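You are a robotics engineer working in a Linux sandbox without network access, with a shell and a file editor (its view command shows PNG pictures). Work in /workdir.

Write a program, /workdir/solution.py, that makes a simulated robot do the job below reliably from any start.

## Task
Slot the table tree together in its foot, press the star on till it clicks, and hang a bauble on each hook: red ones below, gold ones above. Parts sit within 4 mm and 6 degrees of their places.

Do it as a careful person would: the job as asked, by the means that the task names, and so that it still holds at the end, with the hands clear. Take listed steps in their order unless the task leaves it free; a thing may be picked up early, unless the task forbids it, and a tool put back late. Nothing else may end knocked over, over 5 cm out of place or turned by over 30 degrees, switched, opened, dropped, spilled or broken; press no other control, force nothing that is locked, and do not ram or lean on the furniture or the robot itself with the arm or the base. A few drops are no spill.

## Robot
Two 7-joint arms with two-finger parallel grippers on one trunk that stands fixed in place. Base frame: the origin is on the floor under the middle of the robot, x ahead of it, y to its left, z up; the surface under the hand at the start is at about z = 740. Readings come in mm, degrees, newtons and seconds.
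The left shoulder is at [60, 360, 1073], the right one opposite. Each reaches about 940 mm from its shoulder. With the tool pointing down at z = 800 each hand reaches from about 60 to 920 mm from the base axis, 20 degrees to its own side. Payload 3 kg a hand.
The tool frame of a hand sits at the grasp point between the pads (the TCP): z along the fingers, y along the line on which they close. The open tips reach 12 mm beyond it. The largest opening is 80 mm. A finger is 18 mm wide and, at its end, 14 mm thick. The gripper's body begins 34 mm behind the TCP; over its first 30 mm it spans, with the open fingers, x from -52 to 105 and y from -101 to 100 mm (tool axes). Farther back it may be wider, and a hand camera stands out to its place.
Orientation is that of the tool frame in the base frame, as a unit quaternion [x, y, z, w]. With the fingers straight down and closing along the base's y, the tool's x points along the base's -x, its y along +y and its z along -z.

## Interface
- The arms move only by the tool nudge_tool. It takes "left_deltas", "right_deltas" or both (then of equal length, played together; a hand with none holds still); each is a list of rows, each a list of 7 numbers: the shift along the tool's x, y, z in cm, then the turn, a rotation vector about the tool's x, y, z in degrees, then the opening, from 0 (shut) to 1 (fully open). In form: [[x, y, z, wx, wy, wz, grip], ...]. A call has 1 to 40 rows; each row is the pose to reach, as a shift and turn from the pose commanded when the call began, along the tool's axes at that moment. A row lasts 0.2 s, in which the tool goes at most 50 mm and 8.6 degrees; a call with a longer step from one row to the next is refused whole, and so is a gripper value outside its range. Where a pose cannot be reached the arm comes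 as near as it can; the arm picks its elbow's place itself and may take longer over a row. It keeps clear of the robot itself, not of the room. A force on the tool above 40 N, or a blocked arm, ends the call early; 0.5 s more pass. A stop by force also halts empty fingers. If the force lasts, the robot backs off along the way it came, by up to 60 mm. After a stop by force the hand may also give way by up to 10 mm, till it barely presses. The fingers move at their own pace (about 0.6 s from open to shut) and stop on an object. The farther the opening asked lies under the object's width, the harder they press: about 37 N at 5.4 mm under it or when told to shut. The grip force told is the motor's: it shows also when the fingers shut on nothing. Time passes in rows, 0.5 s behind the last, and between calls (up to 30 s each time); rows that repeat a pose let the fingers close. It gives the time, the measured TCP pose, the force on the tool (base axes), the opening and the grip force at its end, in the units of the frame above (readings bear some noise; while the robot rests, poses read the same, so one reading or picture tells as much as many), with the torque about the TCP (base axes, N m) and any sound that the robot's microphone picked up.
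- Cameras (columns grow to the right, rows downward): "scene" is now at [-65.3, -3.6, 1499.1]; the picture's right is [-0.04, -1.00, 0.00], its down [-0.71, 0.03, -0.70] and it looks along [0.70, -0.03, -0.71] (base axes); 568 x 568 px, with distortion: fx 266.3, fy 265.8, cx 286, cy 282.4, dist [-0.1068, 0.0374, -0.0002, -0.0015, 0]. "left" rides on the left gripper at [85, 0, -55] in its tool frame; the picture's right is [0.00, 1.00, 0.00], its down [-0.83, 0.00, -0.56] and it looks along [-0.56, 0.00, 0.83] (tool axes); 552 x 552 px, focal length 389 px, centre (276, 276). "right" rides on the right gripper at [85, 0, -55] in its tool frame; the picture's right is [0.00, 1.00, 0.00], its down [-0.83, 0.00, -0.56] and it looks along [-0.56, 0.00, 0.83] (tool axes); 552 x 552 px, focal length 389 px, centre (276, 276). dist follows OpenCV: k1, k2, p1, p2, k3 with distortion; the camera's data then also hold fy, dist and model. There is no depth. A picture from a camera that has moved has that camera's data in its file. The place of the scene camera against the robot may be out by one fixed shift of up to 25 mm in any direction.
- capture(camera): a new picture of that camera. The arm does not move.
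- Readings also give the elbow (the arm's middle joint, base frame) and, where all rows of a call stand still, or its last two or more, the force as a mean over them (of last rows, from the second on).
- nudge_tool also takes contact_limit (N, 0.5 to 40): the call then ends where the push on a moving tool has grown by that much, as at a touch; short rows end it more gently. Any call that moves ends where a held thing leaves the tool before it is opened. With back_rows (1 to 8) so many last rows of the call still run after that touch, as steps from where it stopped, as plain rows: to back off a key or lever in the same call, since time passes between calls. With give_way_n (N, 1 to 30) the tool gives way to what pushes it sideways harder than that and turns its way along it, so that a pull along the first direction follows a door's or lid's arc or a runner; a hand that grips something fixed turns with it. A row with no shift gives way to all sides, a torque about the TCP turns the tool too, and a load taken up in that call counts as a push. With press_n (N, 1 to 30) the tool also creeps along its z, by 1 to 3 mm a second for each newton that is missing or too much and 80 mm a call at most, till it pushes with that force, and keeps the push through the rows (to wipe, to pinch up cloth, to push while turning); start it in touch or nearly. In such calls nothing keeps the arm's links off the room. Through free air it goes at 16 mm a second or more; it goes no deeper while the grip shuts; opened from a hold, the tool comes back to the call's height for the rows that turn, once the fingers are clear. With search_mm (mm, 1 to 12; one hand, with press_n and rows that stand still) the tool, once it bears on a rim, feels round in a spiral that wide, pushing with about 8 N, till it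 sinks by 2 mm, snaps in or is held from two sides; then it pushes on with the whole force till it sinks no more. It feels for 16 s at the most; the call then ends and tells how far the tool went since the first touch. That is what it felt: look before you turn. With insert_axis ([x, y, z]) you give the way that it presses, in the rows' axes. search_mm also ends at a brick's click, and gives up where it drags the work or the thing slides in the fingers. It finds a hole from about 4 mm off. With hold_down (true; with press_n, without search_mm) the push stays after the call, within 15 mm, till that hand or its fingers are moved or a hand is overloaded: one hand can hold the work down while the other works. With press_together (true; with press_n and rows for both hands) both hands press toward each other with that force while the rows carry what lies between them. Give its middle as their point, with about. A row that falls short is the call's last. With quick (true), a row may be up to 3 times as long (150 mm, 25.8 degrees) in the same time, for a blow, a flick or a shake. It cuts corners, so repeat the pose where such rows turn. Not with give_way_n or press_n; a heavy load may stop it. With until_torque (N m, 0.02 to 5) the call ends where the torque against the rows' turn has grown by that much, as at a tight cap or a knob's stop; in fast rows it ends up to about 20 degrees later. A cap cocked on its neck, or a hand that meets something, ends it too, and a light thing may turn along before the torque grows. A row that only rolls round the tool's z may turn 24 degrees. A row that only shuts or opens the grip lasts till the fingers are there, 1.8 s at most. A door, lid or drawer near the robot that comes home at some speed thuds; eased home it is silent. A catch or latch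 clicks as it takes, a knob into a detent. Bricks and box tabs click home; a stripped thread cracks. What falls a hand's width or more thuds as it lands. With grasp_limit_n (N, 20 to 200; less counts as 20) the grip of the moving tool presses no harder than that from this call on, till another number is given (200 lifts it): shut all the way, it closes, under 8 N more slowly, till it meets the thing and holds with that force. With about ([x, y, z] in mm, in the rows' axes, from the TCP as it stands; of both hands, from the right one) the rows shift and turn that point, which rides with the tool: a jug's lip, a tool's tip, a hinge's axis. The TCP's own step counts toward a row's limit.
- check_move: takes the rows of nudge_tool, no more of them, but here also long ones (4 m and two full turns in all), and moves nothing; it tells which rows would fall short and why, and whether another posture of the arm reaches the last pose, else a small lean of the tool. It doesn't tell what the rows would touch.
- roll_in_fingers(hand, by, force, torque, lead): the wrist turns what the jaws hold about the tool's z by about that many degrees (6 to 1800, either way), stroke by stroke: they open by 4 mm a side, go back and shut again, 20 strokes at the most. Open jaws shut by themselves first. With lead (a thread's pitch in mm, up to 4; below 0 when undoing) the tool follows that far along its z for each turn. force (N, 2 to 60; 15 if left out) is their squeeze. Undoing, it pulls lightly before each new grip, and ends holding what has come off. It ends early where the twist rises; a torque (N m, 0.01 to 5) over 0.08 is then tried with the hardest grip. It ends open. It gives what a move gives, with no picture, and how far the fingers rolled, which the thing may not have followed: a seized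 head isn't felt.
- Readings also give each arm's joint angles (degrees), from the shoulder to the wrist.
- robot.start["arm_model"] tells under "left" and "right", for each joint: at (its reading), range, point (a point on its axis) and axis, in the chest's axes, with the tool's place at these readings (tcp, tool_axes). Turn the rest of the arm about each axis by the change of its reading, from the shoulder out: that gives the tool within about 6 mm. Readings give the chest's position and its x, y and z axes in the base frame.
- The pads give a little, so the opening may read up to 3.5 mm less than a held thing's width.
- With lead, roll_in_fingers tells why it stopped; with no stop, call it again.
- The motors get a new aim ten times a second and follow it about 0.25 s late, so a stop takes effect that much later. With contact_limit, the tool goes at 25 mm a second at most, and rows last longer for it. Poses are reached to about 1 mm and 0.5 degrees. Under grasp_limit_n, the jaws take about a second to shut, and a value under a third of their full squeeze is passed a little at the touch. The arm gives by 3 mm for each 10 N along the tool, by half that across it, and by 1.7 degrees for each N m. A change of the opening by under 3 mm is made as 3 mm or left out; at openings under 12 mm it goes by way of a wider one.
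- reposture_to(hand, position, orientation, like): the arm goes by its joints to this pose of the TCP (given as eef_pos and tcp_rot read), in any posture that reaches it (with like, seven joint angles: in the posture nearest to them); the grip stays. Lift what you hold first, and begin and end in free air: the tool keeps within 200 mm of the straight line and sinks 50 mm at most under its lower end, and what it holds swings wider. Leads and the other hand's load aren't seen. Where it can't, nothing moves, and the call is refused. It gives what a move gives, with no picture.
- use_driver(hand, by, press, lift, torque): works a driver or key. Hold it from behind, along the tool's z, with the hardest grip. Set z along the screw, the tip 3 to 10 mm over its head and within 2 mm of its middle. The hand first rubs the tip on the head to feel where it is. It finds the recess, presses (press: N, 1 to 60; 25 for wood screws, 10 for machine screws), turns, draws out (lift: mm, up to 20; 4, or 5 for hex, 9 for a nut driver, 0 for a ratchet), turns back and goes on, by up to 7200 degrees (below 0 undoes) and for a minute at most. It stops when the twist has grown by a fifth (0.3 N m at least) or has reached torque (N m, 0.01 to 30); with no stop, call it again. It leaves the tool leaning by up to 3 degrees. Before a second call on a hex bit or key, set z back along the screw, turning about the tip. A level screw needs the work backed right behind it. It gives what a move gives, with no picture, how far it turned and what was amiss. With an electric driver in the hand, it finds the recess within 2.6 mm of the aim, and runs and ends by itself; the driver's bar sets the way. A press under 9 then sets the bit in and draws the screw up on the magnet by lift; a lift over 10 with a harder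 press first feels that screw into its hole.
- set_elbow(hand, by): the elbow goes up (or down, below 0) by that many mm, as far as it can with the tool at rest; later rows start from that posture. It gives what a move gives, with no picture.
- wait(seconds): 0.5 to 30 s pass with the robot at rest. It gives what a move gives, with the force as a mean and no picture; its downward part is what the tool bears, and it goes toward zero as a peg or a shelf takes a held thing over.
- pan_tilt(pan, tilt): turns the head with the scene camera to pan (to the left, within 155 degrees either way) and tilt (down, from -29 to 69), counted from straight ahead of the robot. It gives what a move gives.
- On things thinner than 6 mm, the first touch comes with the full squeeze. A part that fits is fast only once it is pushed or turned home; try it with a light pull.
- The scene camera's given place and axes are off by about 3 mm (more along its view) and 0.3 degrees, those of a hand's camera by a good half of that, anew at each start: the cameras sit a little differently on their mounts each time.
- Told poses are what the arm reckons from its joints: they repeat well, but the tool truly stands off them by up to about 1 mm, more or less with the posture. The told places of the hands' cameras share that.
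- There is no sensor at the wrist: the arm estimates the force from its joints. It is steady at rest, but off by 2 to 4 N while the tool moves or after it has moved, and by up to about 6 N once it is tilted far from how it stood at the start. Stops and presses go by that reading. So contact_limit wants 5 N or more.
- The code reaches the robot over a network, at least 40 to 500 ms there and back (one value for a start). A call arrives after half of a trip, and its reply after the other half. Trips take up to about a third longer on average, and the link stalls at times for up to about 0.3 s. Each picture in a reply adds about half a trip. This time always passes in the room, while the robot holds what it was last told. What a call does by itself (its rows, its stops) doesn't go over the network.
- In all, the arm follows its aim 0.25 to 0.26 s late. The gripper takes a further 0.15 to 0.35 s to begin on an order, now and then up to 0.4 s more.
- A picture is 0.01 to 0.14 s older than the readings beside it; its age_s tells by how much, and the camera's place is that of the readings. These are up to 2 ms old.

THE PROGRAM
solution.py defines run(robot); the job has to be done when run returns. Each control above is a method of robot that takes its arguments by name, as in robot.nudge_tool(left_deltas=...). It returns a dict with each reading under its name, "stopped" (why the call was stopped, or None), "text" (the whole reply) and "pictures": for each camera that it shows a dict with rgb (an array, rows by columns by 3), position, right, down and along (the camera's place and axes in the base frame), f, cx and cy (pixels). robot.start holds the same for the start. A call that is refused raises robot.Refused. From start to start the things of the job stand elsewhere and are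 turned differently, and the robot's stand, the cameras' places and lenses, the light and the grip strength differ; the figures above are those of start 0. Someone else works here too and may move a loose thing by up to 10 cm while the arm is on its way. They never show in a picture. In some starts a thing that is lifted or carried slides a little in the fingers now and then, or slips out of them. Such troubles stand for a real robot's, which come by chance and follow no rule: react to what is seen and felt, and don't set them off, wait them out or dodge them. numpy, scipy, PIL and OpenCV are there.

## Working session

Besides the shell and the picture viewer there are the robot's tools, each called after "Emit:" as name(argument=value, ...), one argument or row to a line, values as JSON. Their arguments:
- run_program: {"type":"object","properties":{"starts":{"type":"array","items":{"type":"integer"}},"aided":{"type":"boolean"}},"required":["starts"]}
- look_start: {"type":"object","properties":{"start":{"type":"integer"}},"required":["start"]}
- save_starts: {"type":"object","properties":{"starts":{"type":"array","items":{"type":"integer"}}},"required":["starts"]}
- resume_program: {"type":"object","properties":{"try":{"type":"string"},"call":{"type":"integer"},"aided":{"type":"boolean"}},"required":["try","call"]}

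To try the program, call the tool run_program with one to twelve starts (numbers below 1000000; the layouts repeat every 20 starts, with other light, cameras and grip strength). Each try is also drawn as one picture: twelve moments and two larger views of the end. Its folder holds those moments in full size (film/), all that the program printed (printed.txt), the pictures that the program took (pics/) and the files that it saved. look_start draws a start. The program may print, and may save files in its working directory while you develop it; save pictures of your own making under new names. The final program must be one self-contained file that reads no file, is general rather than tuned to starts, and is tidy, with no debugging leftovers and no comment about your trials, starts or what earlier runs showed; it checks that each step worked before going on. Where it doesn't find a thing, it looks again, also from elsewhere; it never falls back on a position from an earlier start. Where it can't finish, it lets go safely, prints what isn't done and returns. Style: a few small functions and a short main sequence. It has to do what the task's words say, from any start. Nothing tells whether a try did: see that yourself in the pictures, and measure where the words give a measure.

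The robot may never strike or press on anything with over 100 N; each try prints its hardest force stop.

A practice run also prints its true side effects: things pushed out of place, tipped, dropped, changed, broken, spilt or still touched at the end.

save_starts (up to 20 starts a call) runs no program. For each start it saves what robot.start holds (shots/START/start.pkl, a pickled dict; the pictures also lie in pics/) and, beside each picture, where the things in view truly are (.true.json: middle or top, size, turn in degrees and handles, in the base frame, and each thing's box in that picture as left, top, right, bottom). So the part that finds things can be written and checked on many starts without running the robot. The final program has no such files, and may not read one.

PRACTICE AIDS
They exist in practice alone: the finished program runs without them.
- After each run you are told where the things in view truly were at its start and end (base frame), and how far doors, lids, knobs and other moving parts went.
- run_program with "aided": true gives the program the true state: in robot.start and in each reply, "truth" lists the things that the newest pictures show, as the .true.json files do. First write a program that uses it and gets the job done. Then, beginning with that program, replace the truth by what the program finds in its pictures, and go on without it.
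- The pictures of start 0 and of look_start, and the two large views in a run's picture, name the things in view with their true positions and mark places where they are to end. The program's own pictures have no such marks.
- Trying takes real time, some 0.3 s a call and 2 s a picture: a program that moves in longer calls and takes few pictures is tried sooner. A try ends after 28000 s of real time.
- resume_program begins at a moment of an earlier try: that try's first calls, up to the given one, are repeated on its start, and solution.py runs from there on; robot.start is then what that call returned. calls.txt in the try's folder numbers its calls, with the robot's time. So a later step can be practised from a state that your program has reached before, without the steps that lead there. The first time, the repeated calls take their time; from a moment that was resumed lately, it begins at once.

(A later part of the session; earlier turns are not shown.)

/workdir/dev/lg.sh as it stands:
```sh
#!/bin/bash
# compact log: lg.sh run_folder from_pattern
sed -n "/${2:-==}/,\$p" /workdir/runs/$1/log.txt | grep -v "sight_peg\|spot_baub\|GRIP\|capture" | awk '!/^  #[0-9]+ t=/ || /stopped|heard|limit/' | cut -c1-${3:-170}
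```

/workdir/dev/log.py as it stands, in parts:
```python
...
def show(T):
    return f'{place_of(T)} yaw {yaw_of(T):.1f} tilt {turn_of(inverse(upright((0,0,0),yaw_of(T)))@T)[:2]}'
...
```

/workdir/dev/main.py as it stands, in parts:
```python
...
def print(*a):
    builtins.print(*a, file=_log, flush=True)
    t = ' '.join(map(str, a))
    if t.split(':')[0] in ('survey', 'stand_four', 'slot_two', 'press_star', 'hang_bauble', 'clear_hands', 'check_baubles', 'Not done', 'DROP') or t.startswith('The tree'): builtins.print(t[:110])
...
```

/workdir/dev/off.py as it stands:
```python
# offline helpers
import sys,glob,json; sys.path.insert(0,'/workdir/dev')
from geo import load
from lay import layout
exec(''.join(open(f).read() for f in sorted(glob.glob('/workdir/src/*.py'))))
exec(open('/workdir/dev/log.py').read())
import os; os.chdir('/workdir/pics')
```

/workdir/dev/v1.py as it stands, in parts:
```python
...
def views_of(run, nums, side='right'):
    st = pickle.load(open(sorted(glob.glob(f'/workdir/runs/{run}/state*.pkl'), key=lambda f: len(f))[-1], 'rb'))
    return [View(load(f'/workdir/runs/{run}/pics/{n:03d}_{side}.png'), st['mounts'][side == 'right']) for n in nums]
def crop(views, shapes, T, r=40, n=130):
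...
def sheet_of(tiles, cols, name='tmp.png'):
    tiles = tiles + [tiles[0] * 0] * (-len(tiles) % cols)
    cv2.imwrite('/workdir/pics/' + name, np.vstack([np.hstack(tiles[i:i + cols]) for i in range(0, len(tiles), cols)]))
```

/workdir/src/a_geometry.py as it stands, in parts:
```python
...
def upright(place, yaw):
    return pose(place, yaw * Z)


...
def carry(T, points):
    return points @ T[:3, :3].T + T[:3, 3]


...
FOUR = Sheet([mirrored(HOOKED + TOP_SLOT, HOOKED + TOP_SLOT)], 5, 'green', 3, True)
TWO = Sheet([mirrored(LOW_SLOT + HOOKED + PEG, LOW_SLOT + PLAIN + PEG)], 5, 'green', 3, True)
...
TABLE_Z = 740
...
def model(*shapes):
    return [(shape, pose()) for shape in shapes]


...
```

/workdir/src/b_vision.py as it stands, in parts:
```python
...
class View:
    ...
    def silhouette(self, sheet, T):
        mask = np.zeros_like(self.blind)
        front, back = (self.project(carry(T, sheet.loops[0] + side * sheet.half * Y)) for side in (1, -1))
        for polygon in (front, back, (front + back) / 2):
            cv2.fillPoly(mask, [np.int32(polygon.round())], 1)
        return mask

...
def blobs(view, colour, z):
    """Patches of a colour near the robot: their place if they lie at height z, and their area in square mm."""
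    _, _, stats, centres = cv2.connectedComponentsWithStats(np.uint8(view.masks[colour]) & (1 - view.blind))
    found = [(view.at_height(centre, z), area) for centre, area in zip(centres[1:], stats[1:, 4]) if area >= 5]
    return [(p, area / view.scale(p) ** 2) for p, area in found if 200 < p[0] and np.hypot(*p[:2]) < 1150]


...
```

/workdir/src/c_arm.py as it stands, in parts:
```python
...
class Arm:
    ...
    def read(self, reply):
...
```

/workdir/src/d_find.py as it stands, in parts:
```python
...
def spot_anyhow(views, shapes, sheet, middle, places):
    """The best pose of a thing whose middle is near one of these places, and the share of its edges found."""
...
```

Emit:
run_program(
  starts=[20,21,22,23,24,25],
  aided=true,
)

```text
start 20: the program ran to its end; ended at 287 s after 179 calls; force stops 0; side effects: none; picture: runs/039_start20/film.png
truly, at the start (base frame, mm): tree foot middle [730.0, -47.0, 750.0], turned -164.0 degrees; four-hook tree half middle [837.0, 201.0, 844.0], turned -131.0 degrees; two-hook tree half middle [791.0, 270.0, 850.0], turned -131.0 degrees; hanging bauble middle [489.0, -112.0, 776.0], turned -122.0 degrees; hanging bauble middle [508.0, -194.0, 776.0], turned -122.0 degrees; hanging bauble middle [457.0, -162.0, 776.0], turned -122.0 degrees; hanging bauble middle [540.0, -143.0, 776.0], turned -122.0 degrees; hanging bauble middle [426.0, -213.0, 776.0], turned -122.0 degrees; hanging bauble middle [477.0, -245.0, 776.0], turned -122.0 degrees; tree star middle [559.0, -226.0, 785.0], turned 148.0 degrees; bauble board middle [508.0, -194.0, 751.0], turned -122.0 degrees; tree board middle [818.0, 240.0, 748.0], turned -131.0 degrees
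truly, at the end (base frame, mm): tree foot middle [730.0, -47.0, 750.0], turned -164.0 degrees; four-hook tree half middle [729.0, -45.0, 846.0], turned -164.0 degrees; two-hook tree half middle [624.0, 81.0, 803.0], turned 47.0 degrees; hanging bauble middle [489.0, -112.0, 776.0], turned -122.0 degrees; hanging bauble middle [508.0, -194.0, 776.0], turned -122.0 degrees; hanging bauble middle [457.0, -162.0, 776.0], turned -122.0 degrees; hanging bauble middle [540.0, -143.0, 776.0], turned -122.0 degrees; hanging bauble middle [426.0, -213.0, 776.0], turned -122.0 degrees; hanging bauble middle [477.0, -245.0, 776.0], turned -122.0 degrees; tree star middle [559.0, -226.0, 785.0], turned 148.0 degrees; bauble board middle [508.0, -194.0, 751.0], turned -122.0 degrees
slot_two: stopped in row 6 (left hand): the held thing left the tool; the commanded pose is now the measured o
slot_two: the tree halves do not show clearly
slot_two: the tree halves do not show clearly
slot_two: the tree halves do not show clearly
Not done: slot the two-hook half in, press the star on, hang a red bauble on the far side, hang a gold bauble

start 21: the program ran to its end; ended at 268 s after 181 calls; force stops 0; side effects: none; picture: runs/039_start21/film.png
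truly, at the start (base frame, mm): tree foot middle [702.0, 13.0, 750.0], turned -148.0 degrees; four-hook tree half middle [923.0, 104.0, 844.0], turned -153.0 degrees; two-hook tree half middle [905.0, 185.0, 850.0], turned -153.0 degrees; hanging bauble middle [460.0, -58.0, 776.0], turned -99.0 degrees; hanging bauble middle [510.0, -126.0, 776.0], turned -99.0 degrees; hanging bauble middle [451.0, -117.0, 776.0], turned -99.0 degrees; hanging bauble middle [520.0, -67.0, 776.0], turned -99.0 degrees; hanging bauble middle [442.0, -176.0, 776.0], turned -99.0 degrees; hanging bauble middle [501.0, -185.0, 776.0], turned -99.0 degrees; tree star middle [570.0, -135.0, 785.0], turned 171.0 degrees; bauble board middle [510.0, -126.0, 751.0], turned -99.0 degrees
truly, at the end (base frame, mm): tree foot middle [702.0, 13.0, 750.0], turned -148.0 degrees; four-hook tree half middle [702.0, 13.0, 846.0], turned -148.0 degrees; two-hook tree half middle [860.0, 59.0, 758.0], turned 121.0 degrees; hanging bauble middle [460.0, -58.0, 776.0], turned -99.0 degrees; hanging bauble middle [510.0, -126.0, 776.0], turned -99.0 degrees; hanging bauble middle [451.0, -117.0, 776.0], turned -99.0 degrees; hanging bauble middle [520.0, -67.0, 776.0], turned -99.0 degrees; hanging bauble middle [442.0, -176.0, 776.0], turned -99.0 degrees; hanging bauble middle [501.0, -185.0, 776.0], turned -99.0 degrees; tree star middle [570.0, -135.0, 785.0], turned 171.0 degrees; bauble board middle [510.0, -126.0, 751.0], turned -99.0 degrees
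slot_two: the half is not in the hand
slot_two: the half is not in the hand
slot_two: the half is not in the hand
slot_two: the half is not in the hand
Not done: slot the two-hook half in, press the star on, hang a red bauble on the far side, hang a gold bauble

start 22: the program ran to its end; ended at 915 s after 584 calls; force stops 0; side effects: none; picture: runs/039_start22/film.png
truly, at the start (base frame, mm): tree foot middle [706.0, 0.0, 750.0], turned -141.0 degrees; four-hook tree half middle [789.0, 175.0, 844.0], turned -149.0 degrees; two-hook tree half middle [766.0, 254.0, 850.0], turned -149.0 degrees; hanging bauble middle [485.0, -49.0, 776.0], turned -129.0 degrees; hanging bauble middle [493.0, -134.0, 776.0], turned -129.0 degrees; hanging bauble middle [447.0, -96.0, 776.0], turned -129.0 degrees; hanging bauble middle [531.0, -88.0, 776.0], turned -129.0 degrees; hanging bauble middle [408.0, -142.0, 776.0], turned -129.0 degrees; hanging bauble middle [455.0, -180.0, 776.0], turned -129.0 degrees; tree star middle [539.0, -172.0, 785.0], turned 141.0 degrees; bauble board middle [493.0, -134.0, 751.0], turned -129.0 degrees; tree board middle [782.0, 217.0, 748.0], turned -149.0 degrees
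truly, at the end (base frame, mm): tree foot middle [707.0, -2.0, 750.0], turned -142.0 degrees; four-hook tree half middle [707.0, -2.0, 846.0], turned -141.0 degrees; two-hook tree half middle [700.0, 6.0, 852.0], turned 127.0 degrees; hanging bauble middle [661.0, 59.0, 795.0], turned 127.0 degrees; hanging bauble middle [767.0, 46.0, 795.0], turned 40.0 degrees; hanging bauble middle [436.0, -126.0, 766.0], turned -174.0 degrees; hanging bauble middle [670.0, 46.0, 855.0], turned 127.0 degrees; hanging bauble middle [553.0, -32.0, 751.0], turned -8.0 degrees; hanging bauble middle [757.0, 39.0, 855.0], turned 41.0 degrees; tree star middle [707.0, -2.0, 975.0], turned 77.0 degrees; bauble board middle [493.0, -134.0, 751.0], turned -129.0 degrees
DROP: press_star call 142 from [ 538.8 -172.8  905.3]
press_star: the held thing left the tool
DROP: hang_bauble call 236 from [557.8 -93.7 855. ]
hang_bauble: the held thing left the tool
DROP: hang_bauble call 399 from [505.7 -89.3 848.4]
hang_bauble: the held thing left the tool
hang_bauble: the hand has no room to pick it up
hang_bauble: the hand has no room to pick it up
hang_bauble: the hand has no room to pick it up
hang_bauble: the hand has no room to pick it up
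Not done: hang a red bauble on the near side, hang a gold bauble on the near side, make sure that all baubles

start 23: the program ran to its end; ended at 1009 s after 661 calls; force stops 0; side effects: tree bauble3 on the floor; picture: runs/039_start23/film.png
truly, at the start (base frame, mm): tree foot middle [754.0, 6.0, 750.0], turned -130.0 degrees; four-hook tree half middle [846.0, 214.0, 844.0], turned -116.0 degrees; two-hook tree half middle [784.0, 268.0, 850.0], turned -116.0 degrees; hanging bauble middle [422.0, -43.0, 776.0], turned -119.0 degrees; hanging bauble middle [445.0, -125.0, 776.0], turned -119.0 degrees; hanging bauble middle [393.0, -95.0, 776.0], turned -119.0 degrees; hanging bauble middle [474.0, -73.0, 776.0], turned -119.0 degrees; hanging bauble middle [363.0, -148.0, 776.0], turned -119.0 degrees; hanging bauble middle [415.0, -177.0, 776.0], turned -119.0 degrees; tree star middle [497.0, -155.0, 785.0], turned 151.0 degrees; bauble board middle [445.0, -125.0, 751.0], turned -119.0 degrees
truly, at the end (base frame, mm): tree foot middle [758.0, 6.0, 750.0], turned -132.0 degrees; four-hook tree half middle [758.0, 6.0, 846.0], turned -132.0 degrees; two-hook tree half middle [751.0, 13.0, 852.0], turned 137.0 degrees; hanging bauble middle [708.0, -52.0, 796.0], turned -133.0 degrees; hanging bauble middle [702.0, 56.0, 796.0], turned 137.0 degrees; hanging bauble middle [488.0, 656.0, 10.0], turned 75.0 degrees; hanging bauble middle [712.0, 47.0, 855.0], turned 138.0 degrees; hanging bauble middle [810.0, 63.0, 795.0], turned 49.0 degrees; hanging bauble middle [800.0, 52.0, 855.0], turned 48.0 degrees; tree star middle [759.0, 6.0, 975.0], turned 76.0 degrees; bauble board middle [445.0, -125.0, 751.0], turned -119.0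 degrees
DROP: press_star call 140 from [ 497.2 -153.4  769.7]
press_star: the held thing left the tool
press_star: the star is not in the hand
DROP: hang_bauble call 372 from [391.7 -94.9 776.7]
hang_bauble: the held thing left the tool
DROP: hang_bauble call 465 from [495.1 -54.1 848. ]
hang_bauble: the held thing left the tool
hang_bauble: the bauble is no longer where it was seen
hang_bauble: the bauble is no longer where it was seen
hang_bauble: the bauble is no longer where it was seen
hang_bauble: the bauble is no longer where it was seen
Not done: hang a gold bauble on the near side, make sure that all baubles hang.

start 24: the program ran to its end; ended at 352 s after 242 calls; force stops 0; side effects: none; picture: runs/039_start24/film.png
truly, at the start (base frame, mm): tree foot middle [722.0, 8.0, 750.0], turned -146.0 degrees; four-hook tree half middle [858.0, 118.0, 844.0], turned -167.0 degrees; two-hook tree half middle [861.0, 201.0, 850.0], turned -167.0 degrees; hanging bauble middle [605.0, -95.0, 776.0], turned -154.0 degrees; hanging bauble middle [577.0, -175.0, 776.0], turned -154.0 degrees; hanging bauble middle [551.0, -121.0, 776.0], turned -154.0 degrees; hanging bauble middle [631.0, -149.0, 776.0], turned -154.0 degrees; hanging bauble middle [497.0, -147.0, 776.0], turned -154.0 degrees; hanging bauble middle [523.0, -201.0, 776.0], turned -154.0 degrees; tree star middle [604.0, -229.0, 785.0], turned 116.0 degrees; bauble board middle [577.0, -175.0, 751.0], turned -154.0 degrees
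truly, at the end (base frame, mm): tree foot middle [722.0, 8.0, 750.0], turned -146.0 degrees; four-hook tree half middle [722.0, 8.0, 846.0], turned -147.0 degrees; two-hook tree half middle [716.0, 17.0, 852.0], turned 123.0 degrees; hanging bauble middle [605.0, -94.0, 776.0], turned -154.0 degrees; hanging bauble middle [577.0, -174.0, 776.0], turned -153.0 degrees; hanging bauble middle [551.0, -120.0, 776.0], turned -153.0 degrees; hanging bauble middle [631.0, -148.0, 776.0], turned -153.0 degrees; hanging bauble middle [497.0, -146.0, 776.0], turned -153.0 degrees; hanging bauble middle [523.0, -200.0, 776.0], turned -153.0 degrees; tree star middle [603.0, -228.0, 785.0], turned 117.0 degrees; bauble board middle [577.0, -174.0, 751.0], turned -154.0 degrees
DROP: press_star call 140 from [ 602.3 -228.9  765.5]
press_star: the held thing left the tool
press_star: the star is not over the peg
press_star: the star is not over the peg
press_star: the star is not over the peg
Not done: press the star on, hang a red bauble on the far side, hang a gold bauble on the far side, hang a red

start 25: the program ran to its end; ended at 336 s after 242 calls; force stops 0; side effects: none; picture: runs/039_start25/film.png
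truly, at the start (base frame, mm): tree foot middle [700.0, 18.0, 750.0], turned -148.0 degrees; four-hook tree half middle [871.0, 138.0, 844.0], turned -164.0 degrees; two-hook tree half middle [869.0, 220.0, 850.0], turned -164.0 degrees; hanging bauble middle [501.0, -26.0, 776.0], turned -150.0 degrees; hanging bauble middle [479.0, -108.0, 776.0], turned -150.0 degrees; hanging bauble middle [449.0, -56.0, 776.0], turned -150.0 degrees; hanging bauble middle [531.0, -79.0, 776.0], turned -150.0 degrees; hanging bauble middle [397.0, -86.0, 776.0], turned -150.0 degrees; hanging bauble middle [426.0, -138.0, 776.0], turned -150.0 degrees; tree star middle [508.0, -160.0, 785.0], turned 120.0 degrees; bauble board middle [479.0, -108.0, 751.0], turned -150.0 degrees; tree board middle [875.0, 180.0, 748.0], turned -164.0 degrees
truly, at the end (base frame, mm): tree foot middle [700.0, 18.0, 750.0], turned -148.0 degrees; four-hook tree half middle [700.0, 18.0, 846.0], turned -149.0 degrees; two-hook tree half middle [694.0, 28.0, 852.0], turned 122.0 degrees; hanging bauble middle [501.0, -26.0, 776.0], turned -151.0 degrees; hanging bauble middle [478.0, -108.0, 776.0], turned -151.0 degrees; hanging bauble middle [449.0, -56.0, 776.0], turned -151.0 degrees; hanging bauble middle [531.0, -79.0, 776.0], turned -151.0 degrees; hanging bauble middle [397.0, -86.0, 776.0], turned -151.0 degrees; hanging bauble middle [426.0, -138.0, 776.0], turned -151.0 degrees; tree star middle [507.0, -160.0, 785.0], turned 120.0 degrees; bauble board middle [478.0, -108.0, 751.0], turned -151.0 degrees
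DROP: press_star call 140 from [ 508.1 -160.2  776.1]
press_star: the held thing left the tool
press_star: the star is not in the hand
press_star: the star is not in the hand
press_star: the star is not in the hand
Not done: press the star on, hang a red bauble on the far side, hang a gold bauble on the far side, hang a red
```

```bash
cd /workdir && sed -n '/== slot_two/,$p' runs/039_start21/log.txt | grep -v capture | cut -c1-210 | sed -n 8,62p; echo; sed -n '/DROP/,$p' runs/039_start25/log.txt | grep -v capture | cut -c1-190 | head -32
```

```text
  fit_halves 0.67 two [920.3 192.2 744.5] yaw 20.0 tilt [-0.  0.]
  fit_halves 0.80 two [920.3 192.2 744.5] yaw -160.0 tilt [ 0. -0.]
  fit_halves 0.80 two [920.3 192.1 744.5] yaw -160.0 tilt [ 0. -0.]
  fit_halves 0.67 two [920.3 192.2 744.5] yaw 20.0 tilt [-0.  0.]
  #109 t=144.4 l 10  p=[872.8, 186.5, 972.1] F=[-1.1, 0.2, 0.1] w=32.2 q=[43, 55, -45, 74, 43, 36, -6] 
  fit9 take green n=1 share=0.64 [920.1 192.  744.1] yaw -160.0 tilt [ 0. -0.]
  #111 t=145.8 l 3  p=[902.0, 184.6, 954.7] F=[-2.4, -1.9, 0.7] w=32.2 q=[40, 68, -52, 55, 37, 47, 24] 
  #112 t=148.2 l 9 {'contact_limit': 10} p=[902.4, 185.8, 919.0] F=[-1.2, 0.7, 0.8] w=32.2 q=[40, 71, -51, 56, 38, 43, 24] 
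  #113 GRIP left w=5.0 t=150.1 p=[902.4, 185.9, 919.0]
  #113 t=150.1 l 4  p=[902.4, 185.9, 919.0] F=[-1.2, 0.4, 0.8] w=5.0 q=[40, 71, -51, 56, 38, 43, 24] 
  #114 t=151.7 l 5  p=[902.4, 186.0, 943.8] F=[-1.4, -0.6, 1.0] w=4.0 q=[40, 69, -51, 56, 37, 45, 24] 
  #115 t=153.5 l 6  p=[861.0, 171.1, 1078.8] F=[-1.0, -0.5, -0.4] w=4.0 q=[50, 55, -58, 66, 33, 52, 22] 
  #117 t=158.7 l 22  p=[589.1, 78.1, 1147.3] F=[-1.1, -0.7, 1.0] w=4.0 q=[105, -6, -75, 113, -7, 54, 3] 
  #119 t=162.0 r 13  p=[467.0, -130.4, 1131.5] F=[0.1, -1.3, 1.4] w=80.0 q=[62, -38, -34, 157, 27, 13, -58] 
  #122 t=165.4 r 12  p=[369.5, -309.7, 1049.5] F=[0.7, 0.6, 1.8] w=80.0 q=[3, -50, 8, 167, 5, 53, 6] 
  fit10 inspect_half green n=1 share=0.31 [565.2  91.7 969.2] yaw 150.4 tilt [ -0.1 -14.6]
slot_two: the half is not in the hand
  #125 t=170.4 l 13  p=[370.6, 311.1, 1050.1] F=[-0.5, -1.5, 1.1] w=4.0 q=[52, -63, -40, 164, -44, 68, 43] 
  #127 t=174.0 l 14  p=[490.3, 20.0, 1081.0] F=[0.0, 0.3, 0.1] w=4.0 q=[87, -1, -49, 118, 0, 63, 19] 
  #130 reposture left 178.8 [86.9, -0.6, -48.5, 117.7, -0.5, 62.5, 18.7] None
  #132 t=182.3 l 14  p=[369.7, 309.9, 1050.8] F=[-1.4, 0.2, 1.4] w=3.8 q=[52, -62, -40, 164, -43, 68, 43] 
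  #134 t=188.3 l 26  p=[590.1, 79.1, 1146.8] F=[-1.7, -1.4, -1.7] w=3.8 q=[105, -6, -75, 113, -7, 54, 3] 
  #136 t=191.6 r 13  p=[468.4, -130.0, 1130.2] F=[2.6, 0.2, 1.6] w=80.0 q=[62, -37, -34, 157, 28, 13, -59] 
  #139 t=195.0 r 12  p=[369.8, -310.7, 1049.6] F=[0.7, 0.6, -0.1] w=80.0 q=[2, -50, 8, 167, 6, 53, 5] 
  fit11 inspect_half green n=1 share=0.30 [573.8  89.4 966.4] yaw 150.2 tilt [ -0.3 -11.9]
slot_two: the half is not in the hand
  #142 t=200.0 l 13  p=[369.8, 309.8, 1048.9] F=[-3.4, 0.0, 0.1] w=3.8 q=[52, -62, -40, 164, -43, 68, 43] 
  #144 t=203.6 l 14  p=[489.9, 19.3, 1079.6] F=[-1.7, -1.1, 1.6] w=3.8 q=[87, 0, -49, 117, 0, 63, 18] 
  #147 reposture left 208.3 [87.3, -0.2, -48.9, 117.2, -0.2, 63.2, 18.3] None
  #149 t=211.8 l 14  p=[368.4, 310.4, 1047.4] F=[-1.6, -0.5, 0.5] w=3.8 q=[52, -63, -40, 164, -43, 67, 44] 
  #151 t=217.8 l 26  p=[591.0, 77.8, 1145.5] F=[-1.0, -1.4, 1.4] w=3.8 q=[105, -5, -76, 113, -6, 53, 2] 
  #153 t=221.2 r 13  p=[468.1, -130.6, 1130.8] F=[0.9, 0.4, -0.3] w=80.0 q=[62, -38, -34, 157, 29, 13, -60] 
  #156 t=224.6 r 12  p=[368.7, -309.7, 1049.4] F=[1.0, 0.9, 0.8] w=80.0 q=[2, -51, 9, 167, 6, 53, 5] 
  fit12 inspect_half green n=1 share=0.31 [573.9  87.3 964.8] yaw 150.4 tilt [ -0.1 -11.8]
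slot_two: the half is not in the hand
  #159 t=229.6 l 13  p=[370.9, 311.3, 1050.1] F=[-0.6, -1.2, 1.0] w=3.8 q=[52, -63, -40, 164, -44, 68, 44] 
  #161 t=233.2 l 14  p=[490.4, 19.7, 1080.9] F=[-0.2, -0.8, 1.9] w=4.0 q=[89, 0, -50, 117, 0, 63, 18] 
  #164 reposture left 237.9 [88.8, -0.5, -50.4, 117.6, -0.3, 62.7, 18.5] None
  #166 t=241.5 l 14  p=[369.0, 309.0, 1050.0] F=[-1.2, 0.7, 0.3] w=4.0 q=[53, -63, -40, 164, -44, 69, 44] 
  #168 t=247.4 l 26  p=[590.1, 78.8, 1147.1] F=[-2.7, 0.7, 0.5] w=4.0 q=[109, -8, -78, 113, -10, 54, 4] 
  #170 t=250.8 r 13  p=[468.1, -130.4, 1131.6] F=[0.5, -1.2, 0.7] w=80.0 q=[61, -37, -33, 156, 30, 13, -60] 
  #173 t=254.2 r 12  p=[368.9, -309.6, 1050.1] F=[0.3, 0.5, 0.3] w=80.0 q=[2, -50, 9, 167, 6, 54, 5] 
  fit13 inspect_half green n=1 share=0.07 [572.1  88.3 975.3] yaw 149.9 tilt [ -0.  -11.3]
slot_two: the half is not in the hand
== clear_hands () call 173 t 254.2
  #175 t=258.3 l 16  p=[902.3, 186.2, 952.8] F=[-2.9, -1.9, 7.3] w=4.2 q=[41, 69, -54, 56, 40, 46, 23] 
  #176 t=259.3 l 2  p=[902.1, 185.7, 952.6] F=[-3.2, -1.3, 11.8] w=4.2 q=[41, 69, -54, 57, 40, 45, 23] 
  #177 t=260.9 l 18 {'contact_limit': 6} p=[902.4, 185.2, 950.2] F=[-2.6, -0.9, -0.5] w=4.2 q=[41, 69, -53, 56, 39, 46, 23] stopped in row 5 (left hand): the force on the tool changed by as much as was asked; t
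  #178 t=262.8 l 4  p=[902.0, 186.9, 950.4] F=[-2.5, -1.5, 0.3] w=20.2 q=[40, 69, -53, 56, 39, 47, 23] heard: thud
  #179 t=264.0 l 3  p=[881.8, 179.7, 989.2] F=[-2.0, -0.6, -0.5] w=20.2 q=[46, 63, -55, 64, 38, 47, 22] 
  #181 t=268.1 l 17  p=[369.4, 310.9, 1048.7] F=[-0.3, -0.1, 0.1] w=20.2 q=[142, 68, -135, 164, 47, 71, -28] 
Not done: slot the two-hook half in, press the star on, hang a red bauble on the far side, hang a gold bauble on the far side, hang a red bauble on the left side, hang a gold bauble on the left side, hang a red

DROP: press_star call 140 from [ 508.1 -160.2  776.1]
  #141 t=198.5 r 4  p=[508.2, -159.8, 812.0] F=[0.4, 0.3, 1.9] w=22.1 q=[17, 22, -4, 143, -59, -8, 44] 
  #142 GRIP right w=7.2 t=200.5 p=[508.2, -159.8, 811.9]
  #142 t=200.5 r 4  p=[508.2, -159.8, 811.9] F=[0.4, 0.3, 1.8] w=7.2 q=[17, 22, -4, 143, -59, -8, 44] 
press_star: the held thing left the tool
  #145 t=206.4 r 17  p=[369.7, -308.8, 1050.8] F=[0.3, -1.9, 1.4] w=7.2 q=[-27, -60, 37, 164, 36, 63, -19] 
  #147 t=209.3 r 11  p=[491.2, -20.6, 1080.6] F=[0.6, -1.5, 2.0] w=7.2 q=[-55, -22, 86, 116, 24, 67, 1] 
  #150 reposture right 214.1 [-15.9, -0.6, 54.1, 117.6, 0.6, 62.5, 17.9] None
  #152 t=217.0 r 11  p=[369.3, -310.4, 1050.5] F=[2.0, 0.5, 0.0] w=7.2 q=[-12, -53, 23, 166, 21, 56, -7] 
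  #154 t=220.2 r 12  p=[634.3, -108.8, 1011.2] F=[0.2, -3.3, 1.1] w=7.2 q=[-4, 12, 27, 120, 14, 34, -50] 
  #157 t=223.4 r 12  p=[532.8, -81.2, 1010.9] F=[-0.2, -2.4, 1.4] w=7.2 q=[3, -2, 28, 136, -19, 29, 46] 
  fit_halves 0.85 four [700.4  18.7 745.3] yaw -148.7 tilt [0.  0.2] two [699.9  18.6 745.7] yaw 121.7 tilt [0. 0.]
  #160 t=226.2 r 9  p=[700.8, 17.8, 1014.8] F=[0.0, -1.3, -0.5] w=7.2 q=[13, 33, 25, 88, -35, 52, 62] 
  #161 t=227.4 r 3  p=[700.1, 19.1, 1012.3] F=[-0.1, -2.1, 0.4] w=7.2 q=[13, 33, 25, 88, -35, 51, 62] 
  #164 t=231.6 l 14  p=[657.2, 173.4, 1048.8] F=[0.5, 3.0, -0.6] w=79.7 q=[115, -46, -96, 121, -16, 34, -54] 
  fit12 line_up_star gold n=1 share=0.16 [695.2  19.1 973.6] yaw -9.3 tilt [-0.1 -0.1]
press_star: the star is not in the hand
  #167 t=234.8 l 4  p=[657.0, 173.3, 1048.7] F=[0.4, 3.1, -0.7] w=79.7 q=[115, -46, -96, 121, -16, 34, -54] 
  #168 t=235.8 l 2  p=[651.8, 192.0, 1071.1] F=[0.8, 0.6, -1.0] w=79.7 q=[110, -46, -92, 121, -15, 37, -55] 
  #170 t=239.1 l 13  p=[369.9, 311.0, 1049.8] F=[0.5, 0.7, 0.6] w=79.7 q=[32, -53, -22, 166, -24, 57, 28] 
  #172 t=242.8 r 15  p=[370.1, -310.7, 1048.1] F=[1.0, -1.0, -2.3] w=7.2 q=[2, -50, 8, 167, 7, 53, 4] 
  #174 t=245.8 l 11  p=[489.9, 19.6, 1080.6] F=[1.6, 0.5, 0.0] w=79.7 q=[55, 0, -16, 118, 0, 62, 18] 
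  #177 reposture left 249.5 [54.9, -0.5, -16.5, 117.8, -0.1, 62.3, 18.4] None
  #179 t=252.4 l 11  p=[369.9, 310.6, 1050.9] F=[0.6, -0.4, 0.8] w=79.7 q=[31, -52, -21, 166, -24, 57, 28] 
  #181 t=255.3 r 11  p=[490.5, -19.3, 1080.7] F=[0.4, -1.8, -0.5] w=7.2 q=[11, 0, 28, 117, 0, 63, 18] 
  #184 reposture right 258.1 [10.6, -0.3, 27.7, 117.5, 0.2, 62.7, 18.1] None
  #186 t=261.0 r 11  p=[368.3, -310.3, 1049.2] F=[0.9, 1.3, -1.8] w=7.2 q=[2, -50, 8, 167, 6, 54, 5] 
  #188 t=264.1 r 12  p=[635.3, -108.6, 1011.1] F=[-0.9, 1.0, 0.4] w=7.2 q=[19, 11, 3, 119, 21, 36, -54] 
  #191 t=267.4 r 12  p=[532.9, -80.9, 1010.8] F=[0.1, -2.4, 0.8] w=7.2 q=[26, -2, 6, 136, -21, 30, 47] 
  fit_halves 0.84 four [700.4  18.5 745.5] yaw -148.7 tilt [0.  0.1] two [699.9  18.4 745.9] yaw 121.7 tilt [0.1 0. ]
  #194 t=270.1 r 9  p=[701.4, 17.4, 1015.6] F=[-0.5, -1.8, 1.8] w=7.2 q=[29, 30, 5, 89, -22, 48, 55] 
  #195 t=271.3 r 3  p=[700.2, 19.0, 1012.2] F=[-0.7, -1.2, 1.6] w=7.2 q=[29, 30, 5, 89, -22, 47, 55] 
```

```bash
cd /workdir && ls runs/039_start21/*.jpg runs/039_start21/pics/*right.png | tr '\n' ' '; python - <<'E'
import cv2,numpy as np,glob
a=cv2.imread('/workdir/runs/039_start21/fit10.jpg')
fs=sorted(glob.glob('/workdir/runs/039_start21/pics/*right.png'))
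b=cv2.resize(cv2.imread(fs[-4]),(484,484))
c=cv2.resize(cv2.imread(sorted(glob.glob('/workdir/runs/039_start20/pics/*left.png'))[-1]),(484,484))
cv2.imwrite('/workdir/pics/tmp.png',np.hstack([a,b,c]))
E
sed -n '/== slot_two/,$p' runs/039_start20/log.txt | grep -v capture | cut -c1-210 | grep -B8 -m1 "^slot_two"
```

```text
runs/039_start21/fit10.jpg runs/039_start21/fit11.jpg runs/039_start21/fit12.jpg runs/039_start21/fit13.jpg runs/039_start21/pics/000_right.png runs/039_start21/pics/008_right.png runs/039_start21/pics/012_right.png runs/039_start21/pics/015_right.png runs/039_start21/pics/019_right.png runs/039_start21/pics/022_right.png runs/039_start21/pics/026_right.png runs/039_start21/pics/029_right.png runs/039_start21/pics/097_right.png runs/039_start21/pics/142_right.png runs/039_start21/pics/162_right.png runs/039_start21/pics/181_right.png runs/039_start21/pics/201_right.png   #90 t=146.0 l 13  p=[759.5, 249.6, 970.9] F=[1.6, -0.6, -0.2] w=32.4 q=[50, 33, -42, 108, 2, 25, 44] 
  fit8 take green n=1 share=0.66 [797.3 278.8 743.6] yaw -131.7 tilt [-0.1 -0.1]
  #92 t=148.2 l 3  p=[784.6, 264.1, 953.5] F=[0.7, 0.0, 0.2] w=32.4 q=[50, 43, -46, 96, 5, 37, 61] 
  #93 t=150.7 l 8 {'contact_limit': 10} p=[785.4, 263.7, 918.5] F=[2.9, 0.1, 1.7] w=32.4 q=[48, 46, -44, 96, 6, 34, 62] 
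  #94 GRIP left w=5.0 t=153.0 p=[785.4, 263.6, 918.6]
  #94 t=153.0 l 4  p=[785.4, 263.6, 918.6] F=[2.2, -1.6, 2.2] w=5.0 q=[48, 46, -44, 96, 6, 35, 62] 
  #95 t=154.9 l 5  p=[785.3, 263.0, 943.7] F=[2.8, -1.6, -3.1] w=5.0 q=[49, 44, -46, 95, 5, 37, 62] 
  #96 t=157.1 l 6  p=[755.3, 230.2, 1078.8] F=[2.6, -0.7, -0.1] w=0.0 q=[60, 32, -54, 94, -1, 51, 63] heard: thud | stopped in row 6 (left hand): the held thing left the tool; the commanded pose is now the meas
slot_two: stopped in row 6 (left hand): the held thing left the tool; the commanded pose is now the measured one
```

View /workdir/pics/tmp.png

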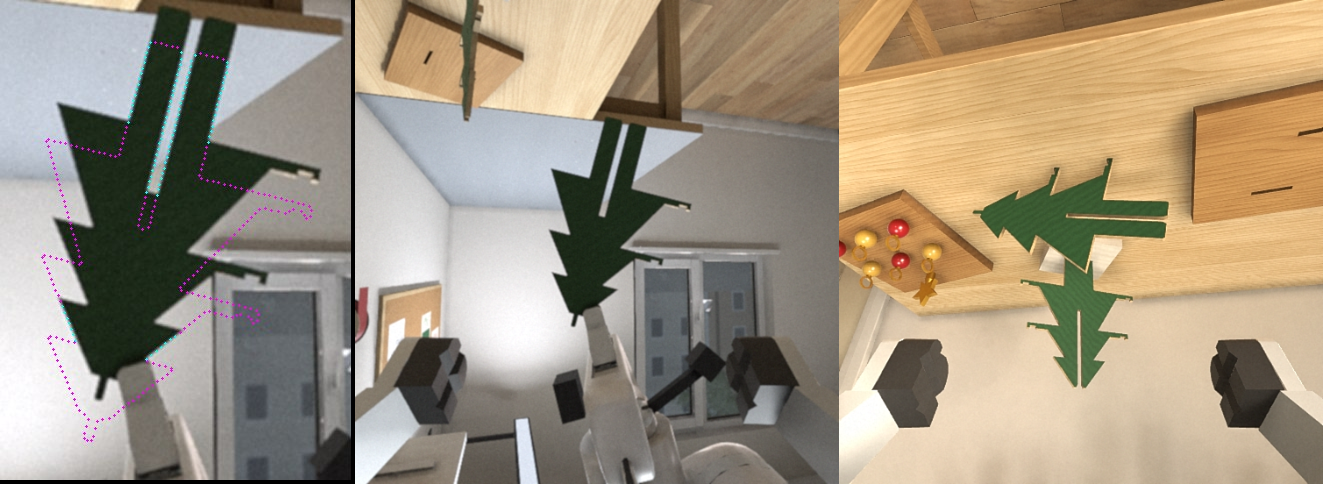

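```bash
cd /workdir && dev/lg.sh 039_start22 "DROP: hang_bauble call 236" 230 | grep -v "fit_halves\|inhand\|across\|sight_hook" | head -50; grep -n "spot_baubles" runs/039_start22/log.txt | tail -4 | cut -c1-200; echo; grep  "spot_baubles\|^hang_b" runs/039_start23/log.txt | tail -14 | cut -c1-200; grep "spot_anyhow\|take gold" runs/039_start22/log.txt | head
```

```text
DROP: hang_bauble call 236 from [557.8 -93.7 855. ]
  #237 t=389.0 r 4  p=[554.8, -96.1, 883.0] F=[-0.5, -0.1, -0.2] w=32.5 q=[-73, -56, 104, 136, 123, 48, -94] heard: thud
hang_bauble: the held thing left the tool
  #248 reposture right 410.1 [-26.2, -0.5, 64.3, 117.3, 0.8, 63.0, 17.9] None
  fit27 hangs red n=1 share=0.00 [649.  -50.1 784.6] yaw 38.6 tilt [-0.1 -0. ]
hung far red [-0. -0.  0.] yaw -0.0 tilt [-0.  0.] 0.0
  fit28 take red n=1 share=0.40 [ 493.4 -134.8  765.6] yaw 50.5 tilt [-0.3  0.2]
  #274 t=450.8 r 9 {'contact_limit': 10} p=[490.6, -137.6, 793.2] F=[0.1, 0.0, 0.9] w=34.1 q=[-58, 67, 60, 137, -138, 22, 60] 
  fit31 hangs red n=1 share=0.77 [649.1 -47.6 784.1] yaw 38.6 tilt [-0.1 -0. ]
hung far red [ 1.7  1.9 -0.5] yaw -0.0 tilt [-0.  0.] 0.7692307692307693
== hang_bauble ('far', 'gold') call 285 t 467.2
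  fit32 hangs gold n=1 share=0.00 [658.6 -41.3 845.6] yaw 38.6 tilt [-0.   0.1]
hung far gold [-0. -0.  0.] yaw -0.0 tilt [0. 0.] 0.0
  fit33 take gold n=1 share=0.59 [ 454.1 -180.3  766.8] yaw 51.3 tilt [-1.1 -0.6]
  #309 t=501.2 r 9 {'contact_limit': 10} p=[450.9, -183.4, 794.3] F=[-0.5, 0.3, 0.5] w=34.1 q=[-74, 72, 60, 147, -141, 25, 49] 
  fit36 hangs gold n=1 share=0.79 [659.1 -40.2 844.4] yaw 38.6 tilt [-0.   0.1]
hung far gold [ 1.1  0.5 -1.2] yaw -0.0 tilt [0. 0.] 0.7894736842105263
== hang_bauble ('left', 'red') call 320 t 517.3
  fit37 hangs red n=1 share=0.00 [756.6 -61.1 785.6] yaw 129.5 tilt [-0.   0.1]
hung left red [ 0.  0. -0.] yaw -0.0 tilt [-0.  0.] 0.0
  fit38 take gold n=1 share=0.61 [708.   -1.7 945.9] yaw 169.0 tilt [0. 0.]
  #339 t=543.5 r 8 {'contact_limit': 10} p=[707.7, -1.8, 984.9] F=[-0.6, 0.4, 0.5] w=31.9 q=[-13, 75, 88, 68, -76, 93, -113] 
  fit39 take red n=1 share=0.70 [484.5 -49.7 765.7] yaw 50.9 tilt [0.7 0.7]
  #360 t=576.6 r 8 {'contact_limit': 10} p=[481.7, -52.4, 794.1] F=[-0.3, 0.3, -0.7] w=34.1 q=[-51, 79, 65, 135, -135, 35, 57] 
  fit42 hangs red n=1 share=0.79 [649.4 -49.1 784. ] yaw 39.2 tilt [-0.  0.]
hung left red [ 1.6  0.5 -1. ] yaw 0.0 tilt [-0. -0.] 0.7948717948717948
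== hang_bauble ('left', 'gold') call 371 t 593.4
  fit43 hangs gold n=1 share=0.00 [659.  -41.8 845.1] yaw 39.2 tilt [-0.   0.1]
hung left gold [0. 0. 0.] yaw -0.0 tilt [ 0. -0.] 0.0
  fit44 take gold n=1 share=0.70 [446.3 -95.6 765.8] yaw 51.6 tilt [ 0.1 -0.3]
  #395 t=626.2 r 9 {'contact_limit': 10} p=[443.8, -98.4, 794.2] F=[-1.3, -0.7, -0.4] w=34.1 q=[-63, 80, 64, 145, -141, 36, 54] 
DROP: hang_bauble call 399 from [505.7 -89.3 848.4]
hang_bauble: the held thing left the tool
  #411 reposture right 654.5 [-27.3, -0.1, 65.5, 117.2, 0.3, 63.2, 18.3] None
  fit45 hangs gold n=1 share=0.00 [660.  -42.4 844.7] yaw 39.1 tilt [-0.1  0. ]
hung left gold [-0. -0.  0.] yaw 0.0 tilt [-0. -0.] 0.0
  fit46 take gold n=1 share=0.57 [531.1 -88.6 765.9] yaw 50.8 tilt [-1.3  0.3]
  #437 t=693.0 r 9 {'contact_limit': 10} p=[527.5, -91.0, 793.8] F=[-0.3, -0.3, -0.5] w=34.4 q=[-48, 68, 60, 129, -135, 23, 61] 
  fit49 hangs gold n=1 share=0.47 [660.4 -41.8 846. ] yaw 39.1 tilt [-0.1  0. ]
hung left gold [0.7 0.2 1.3] yaw 0.0 tilt [-0. -0.] 0.47368421052631576
== hang_bauble ('near', 'red') call 448 t 708.9
  fit50 hangs red n=1 share=0.00 [757.2 -60.6 785.6] yaw 130.6 tilt [-0.   0.1]
hung near red [-0. -0.  0.] yaw 0.0 tilt [0. 0.] 0.0
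  fit51 take gold n=1 share=0.41 [707.7  -2.5 945.6] yaw 78.8 tilt [0. 0.]
  #467 t=734.4 r 8 {'contact_limit': 10} p=[707.5, -2.0, 983.9] F=[-0.7, -0.3, 1.2] w=31.6 q=[-11, 66, 75, 69, -62, 85, -26] 
hang_bauble: the hand has no room to pick it up
  #493 reposture right 780.5 [-23.9, -0.3, 62.1, 117.3, 0.4, 63.0, 18.0] None
  fit52 hangs red n=1 share=0.00 [648.3 -50.9 784.8] yaw 38.8 tilt [-0.1  0. ]
hung near red [0. 0. 0.] yaw -0.0 tilt [ 0. -0.] 0.0
hang_bauble: the hand has no room to pick it up
543:  spot_baubles r[552. -44. 761.]y-15t109
548:  spot_baubles r[554. -43. 752.]y175t103
568:  spot_baubles r[552. -43. 754.]y-6t105 g[ 441. -134.  769.]y9t109
573:  spot_baubles r[554. -43. 753.]y175t103

hang_bauble: the bauble is no longer where it was seen
  spot_baubles 
  spot_baubles g[1031.  121.  770.]y96t141 g[1063.  144.  769.]y-173t39
  spot_baubles 
hang_bauble: the bauble is no longer where it was seen
  spot_baubles 
  spot_baubles 
  spot_baubles g[924. -42. 767.]y94t85
  spot_baubles 
hang_bauble: the bauble is no longer where it was seen
  spot_baubles 
  spot_baubles g[1066.  146.  767.]y-123t26
  spot_baubles g[1098.  -66.  760.]y-15t21
hang_bauble: the bauble is no longer where it was seen
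  fit11 take gold n=1 share=0.76 [ 539.7 -173.2  755.4] yaw 50.6 tilt [-0.6  0.1]
  fit13 take gold n=1 share=0.71 [ 539.8 -173.6  755.5] yaw 50.4 tilt [-0.9 -0. ]
  fit25 take gold n=1 share=0.47 [706.8  -1.5 945.6] yaw -10.8 tilt [0. 0.]
  fit33 take gold n=1 share=0.59 [ 454.1 -180.3  766.8] yaw 51.3 tilt [-1.1 -0.6]
  fit38 take gold n=1 share=0.61 [708.   -1.7 945.9] yaw 169.0 tilt [0. 0.]
  fit44 take gold n=1 share=0.70 [446.3 -95.6 765.8] yaw 51.6 tilt [ 0.1 -0.3]
  fit46 take gold n=1 share=0.57 [531.1 -88.6 765.9] yaw 50.8 tilt [-1.3  0.3]
  fit51 take gold n=1 share=0.41 [707.7  -2.5 945.6] yaw 78.8 tilt [0. 0.]
```

```bash
cd /workdir && python - <<'E'
import cv2,numpy as np,glob
fs=sorted(glob.glob('/workdir/runs/039_start22/pics/*right.png'))
gs=sorted(glob.glob('/workdir/runs/039_start23/pics/*right.png'))
print(fs[-4:],gs[-4:])
cv2.imwrite('/workdir/pics/tmp.png',np.hstack([cv2.resize(cv2.imread(f),(400,400)) for f in (fs[-3],fs[-1],gs[-3],gs[-1])]))
E
```

```text
['/workdir/runs/039_start22/pics/625_right.png', '/workdir/runs/039_start22/pics/628_right.png', '/workdir/runs/039_start22/pics/631_right.png', '/workdir/runs/039_start22/pics/634_right.png'] ['/workdir/runs/039_start23/pics/698_right.png', '/workdir/runs/039_start23/pics/701_right.png', '/workdir/runs/039_start23/pics/709_right.png', '/workdir/runs/039_start23/pics/712_right.png']
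```

View /workdir/pics/tmp.png

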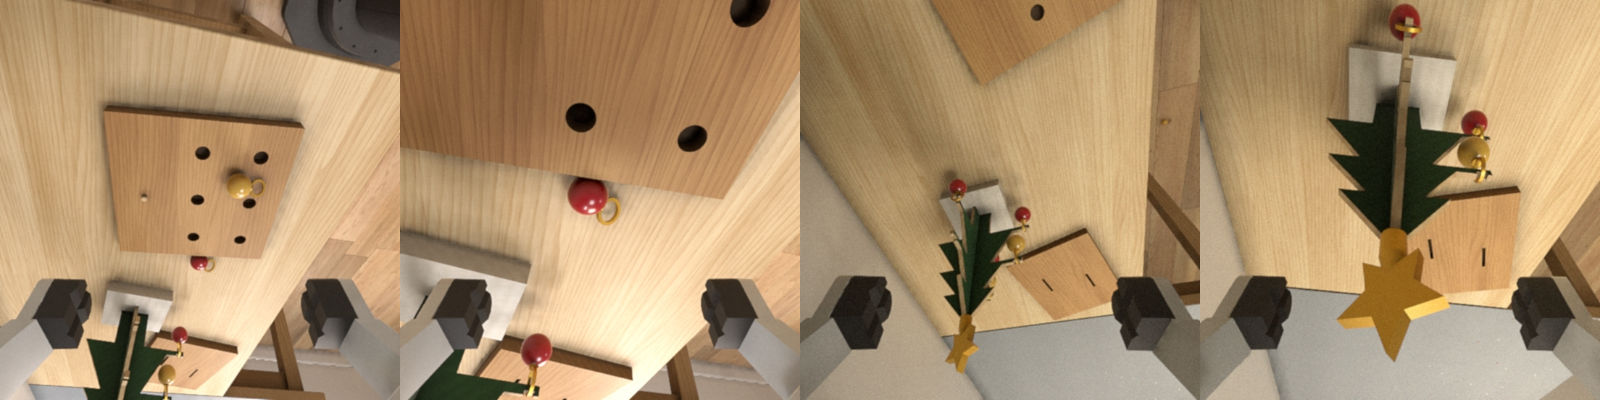

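```bash
cd /workdir && rm -rf src_bak2 && cp -r src src_bak2 && cat > dev/v2.py <<'E'
exec(open('/workdir/dev/v1.py').read())
import os, builtins
fs=sorted(int(f[:3]) for f in os.listdir('/workdir/runs/039_start20/pics') if f.endswith('left.png'))
builtins.print(fs)
vs=views_of('039_start20',fs[-6:],'left')
four=upright((729.5,-46.5,746),-164)
sheet_of([cv2.resize(np.ascontiguousarray(v.rgb[...,::-1]),(260,260)) for v in vs[-3:]],3,'a.png')
vs=vs[-3:]
for v in vs: v.blind |= cv2.dilate(v.silhouette(FOUR,four),np.ones((9,9)))
places=[p for p,a in blobs(vs[0],'green',TABLE_Z+30) if a>1500]
builtins.print(places)
t=time.time()
T,share=spot_anyhow(vs,model(TWO),TWO,100,places)
builtins.print(show(T),carry(T,106*Z),share,time.time()-t)
sheet_of([crop(vs,model(TWO),T,r=260,n=400)],1)
E
python dev/v2.py
```

```text
[0, 38, 41, 45, 49, 52, 56, 60, 65, 81, 93, 96, 100, 103, 107, 111, 135, 139, 142, 145, 149, 166, 169, 172, 176, 179, 196, 199, 202, 205, 209]
[array([664.2,  99.9, 770. ])]
  spot_anyhow 0.13 [742.4 122.9 773.1] yaw 118.3 tilt [-79.9 -36.1]
[742.4 122.9 773.1] yaw 118.3 tilt [-79.9 -36.1] [652.8  66.6 780.2] 0.1297071129707113 0.7560136318206787
```

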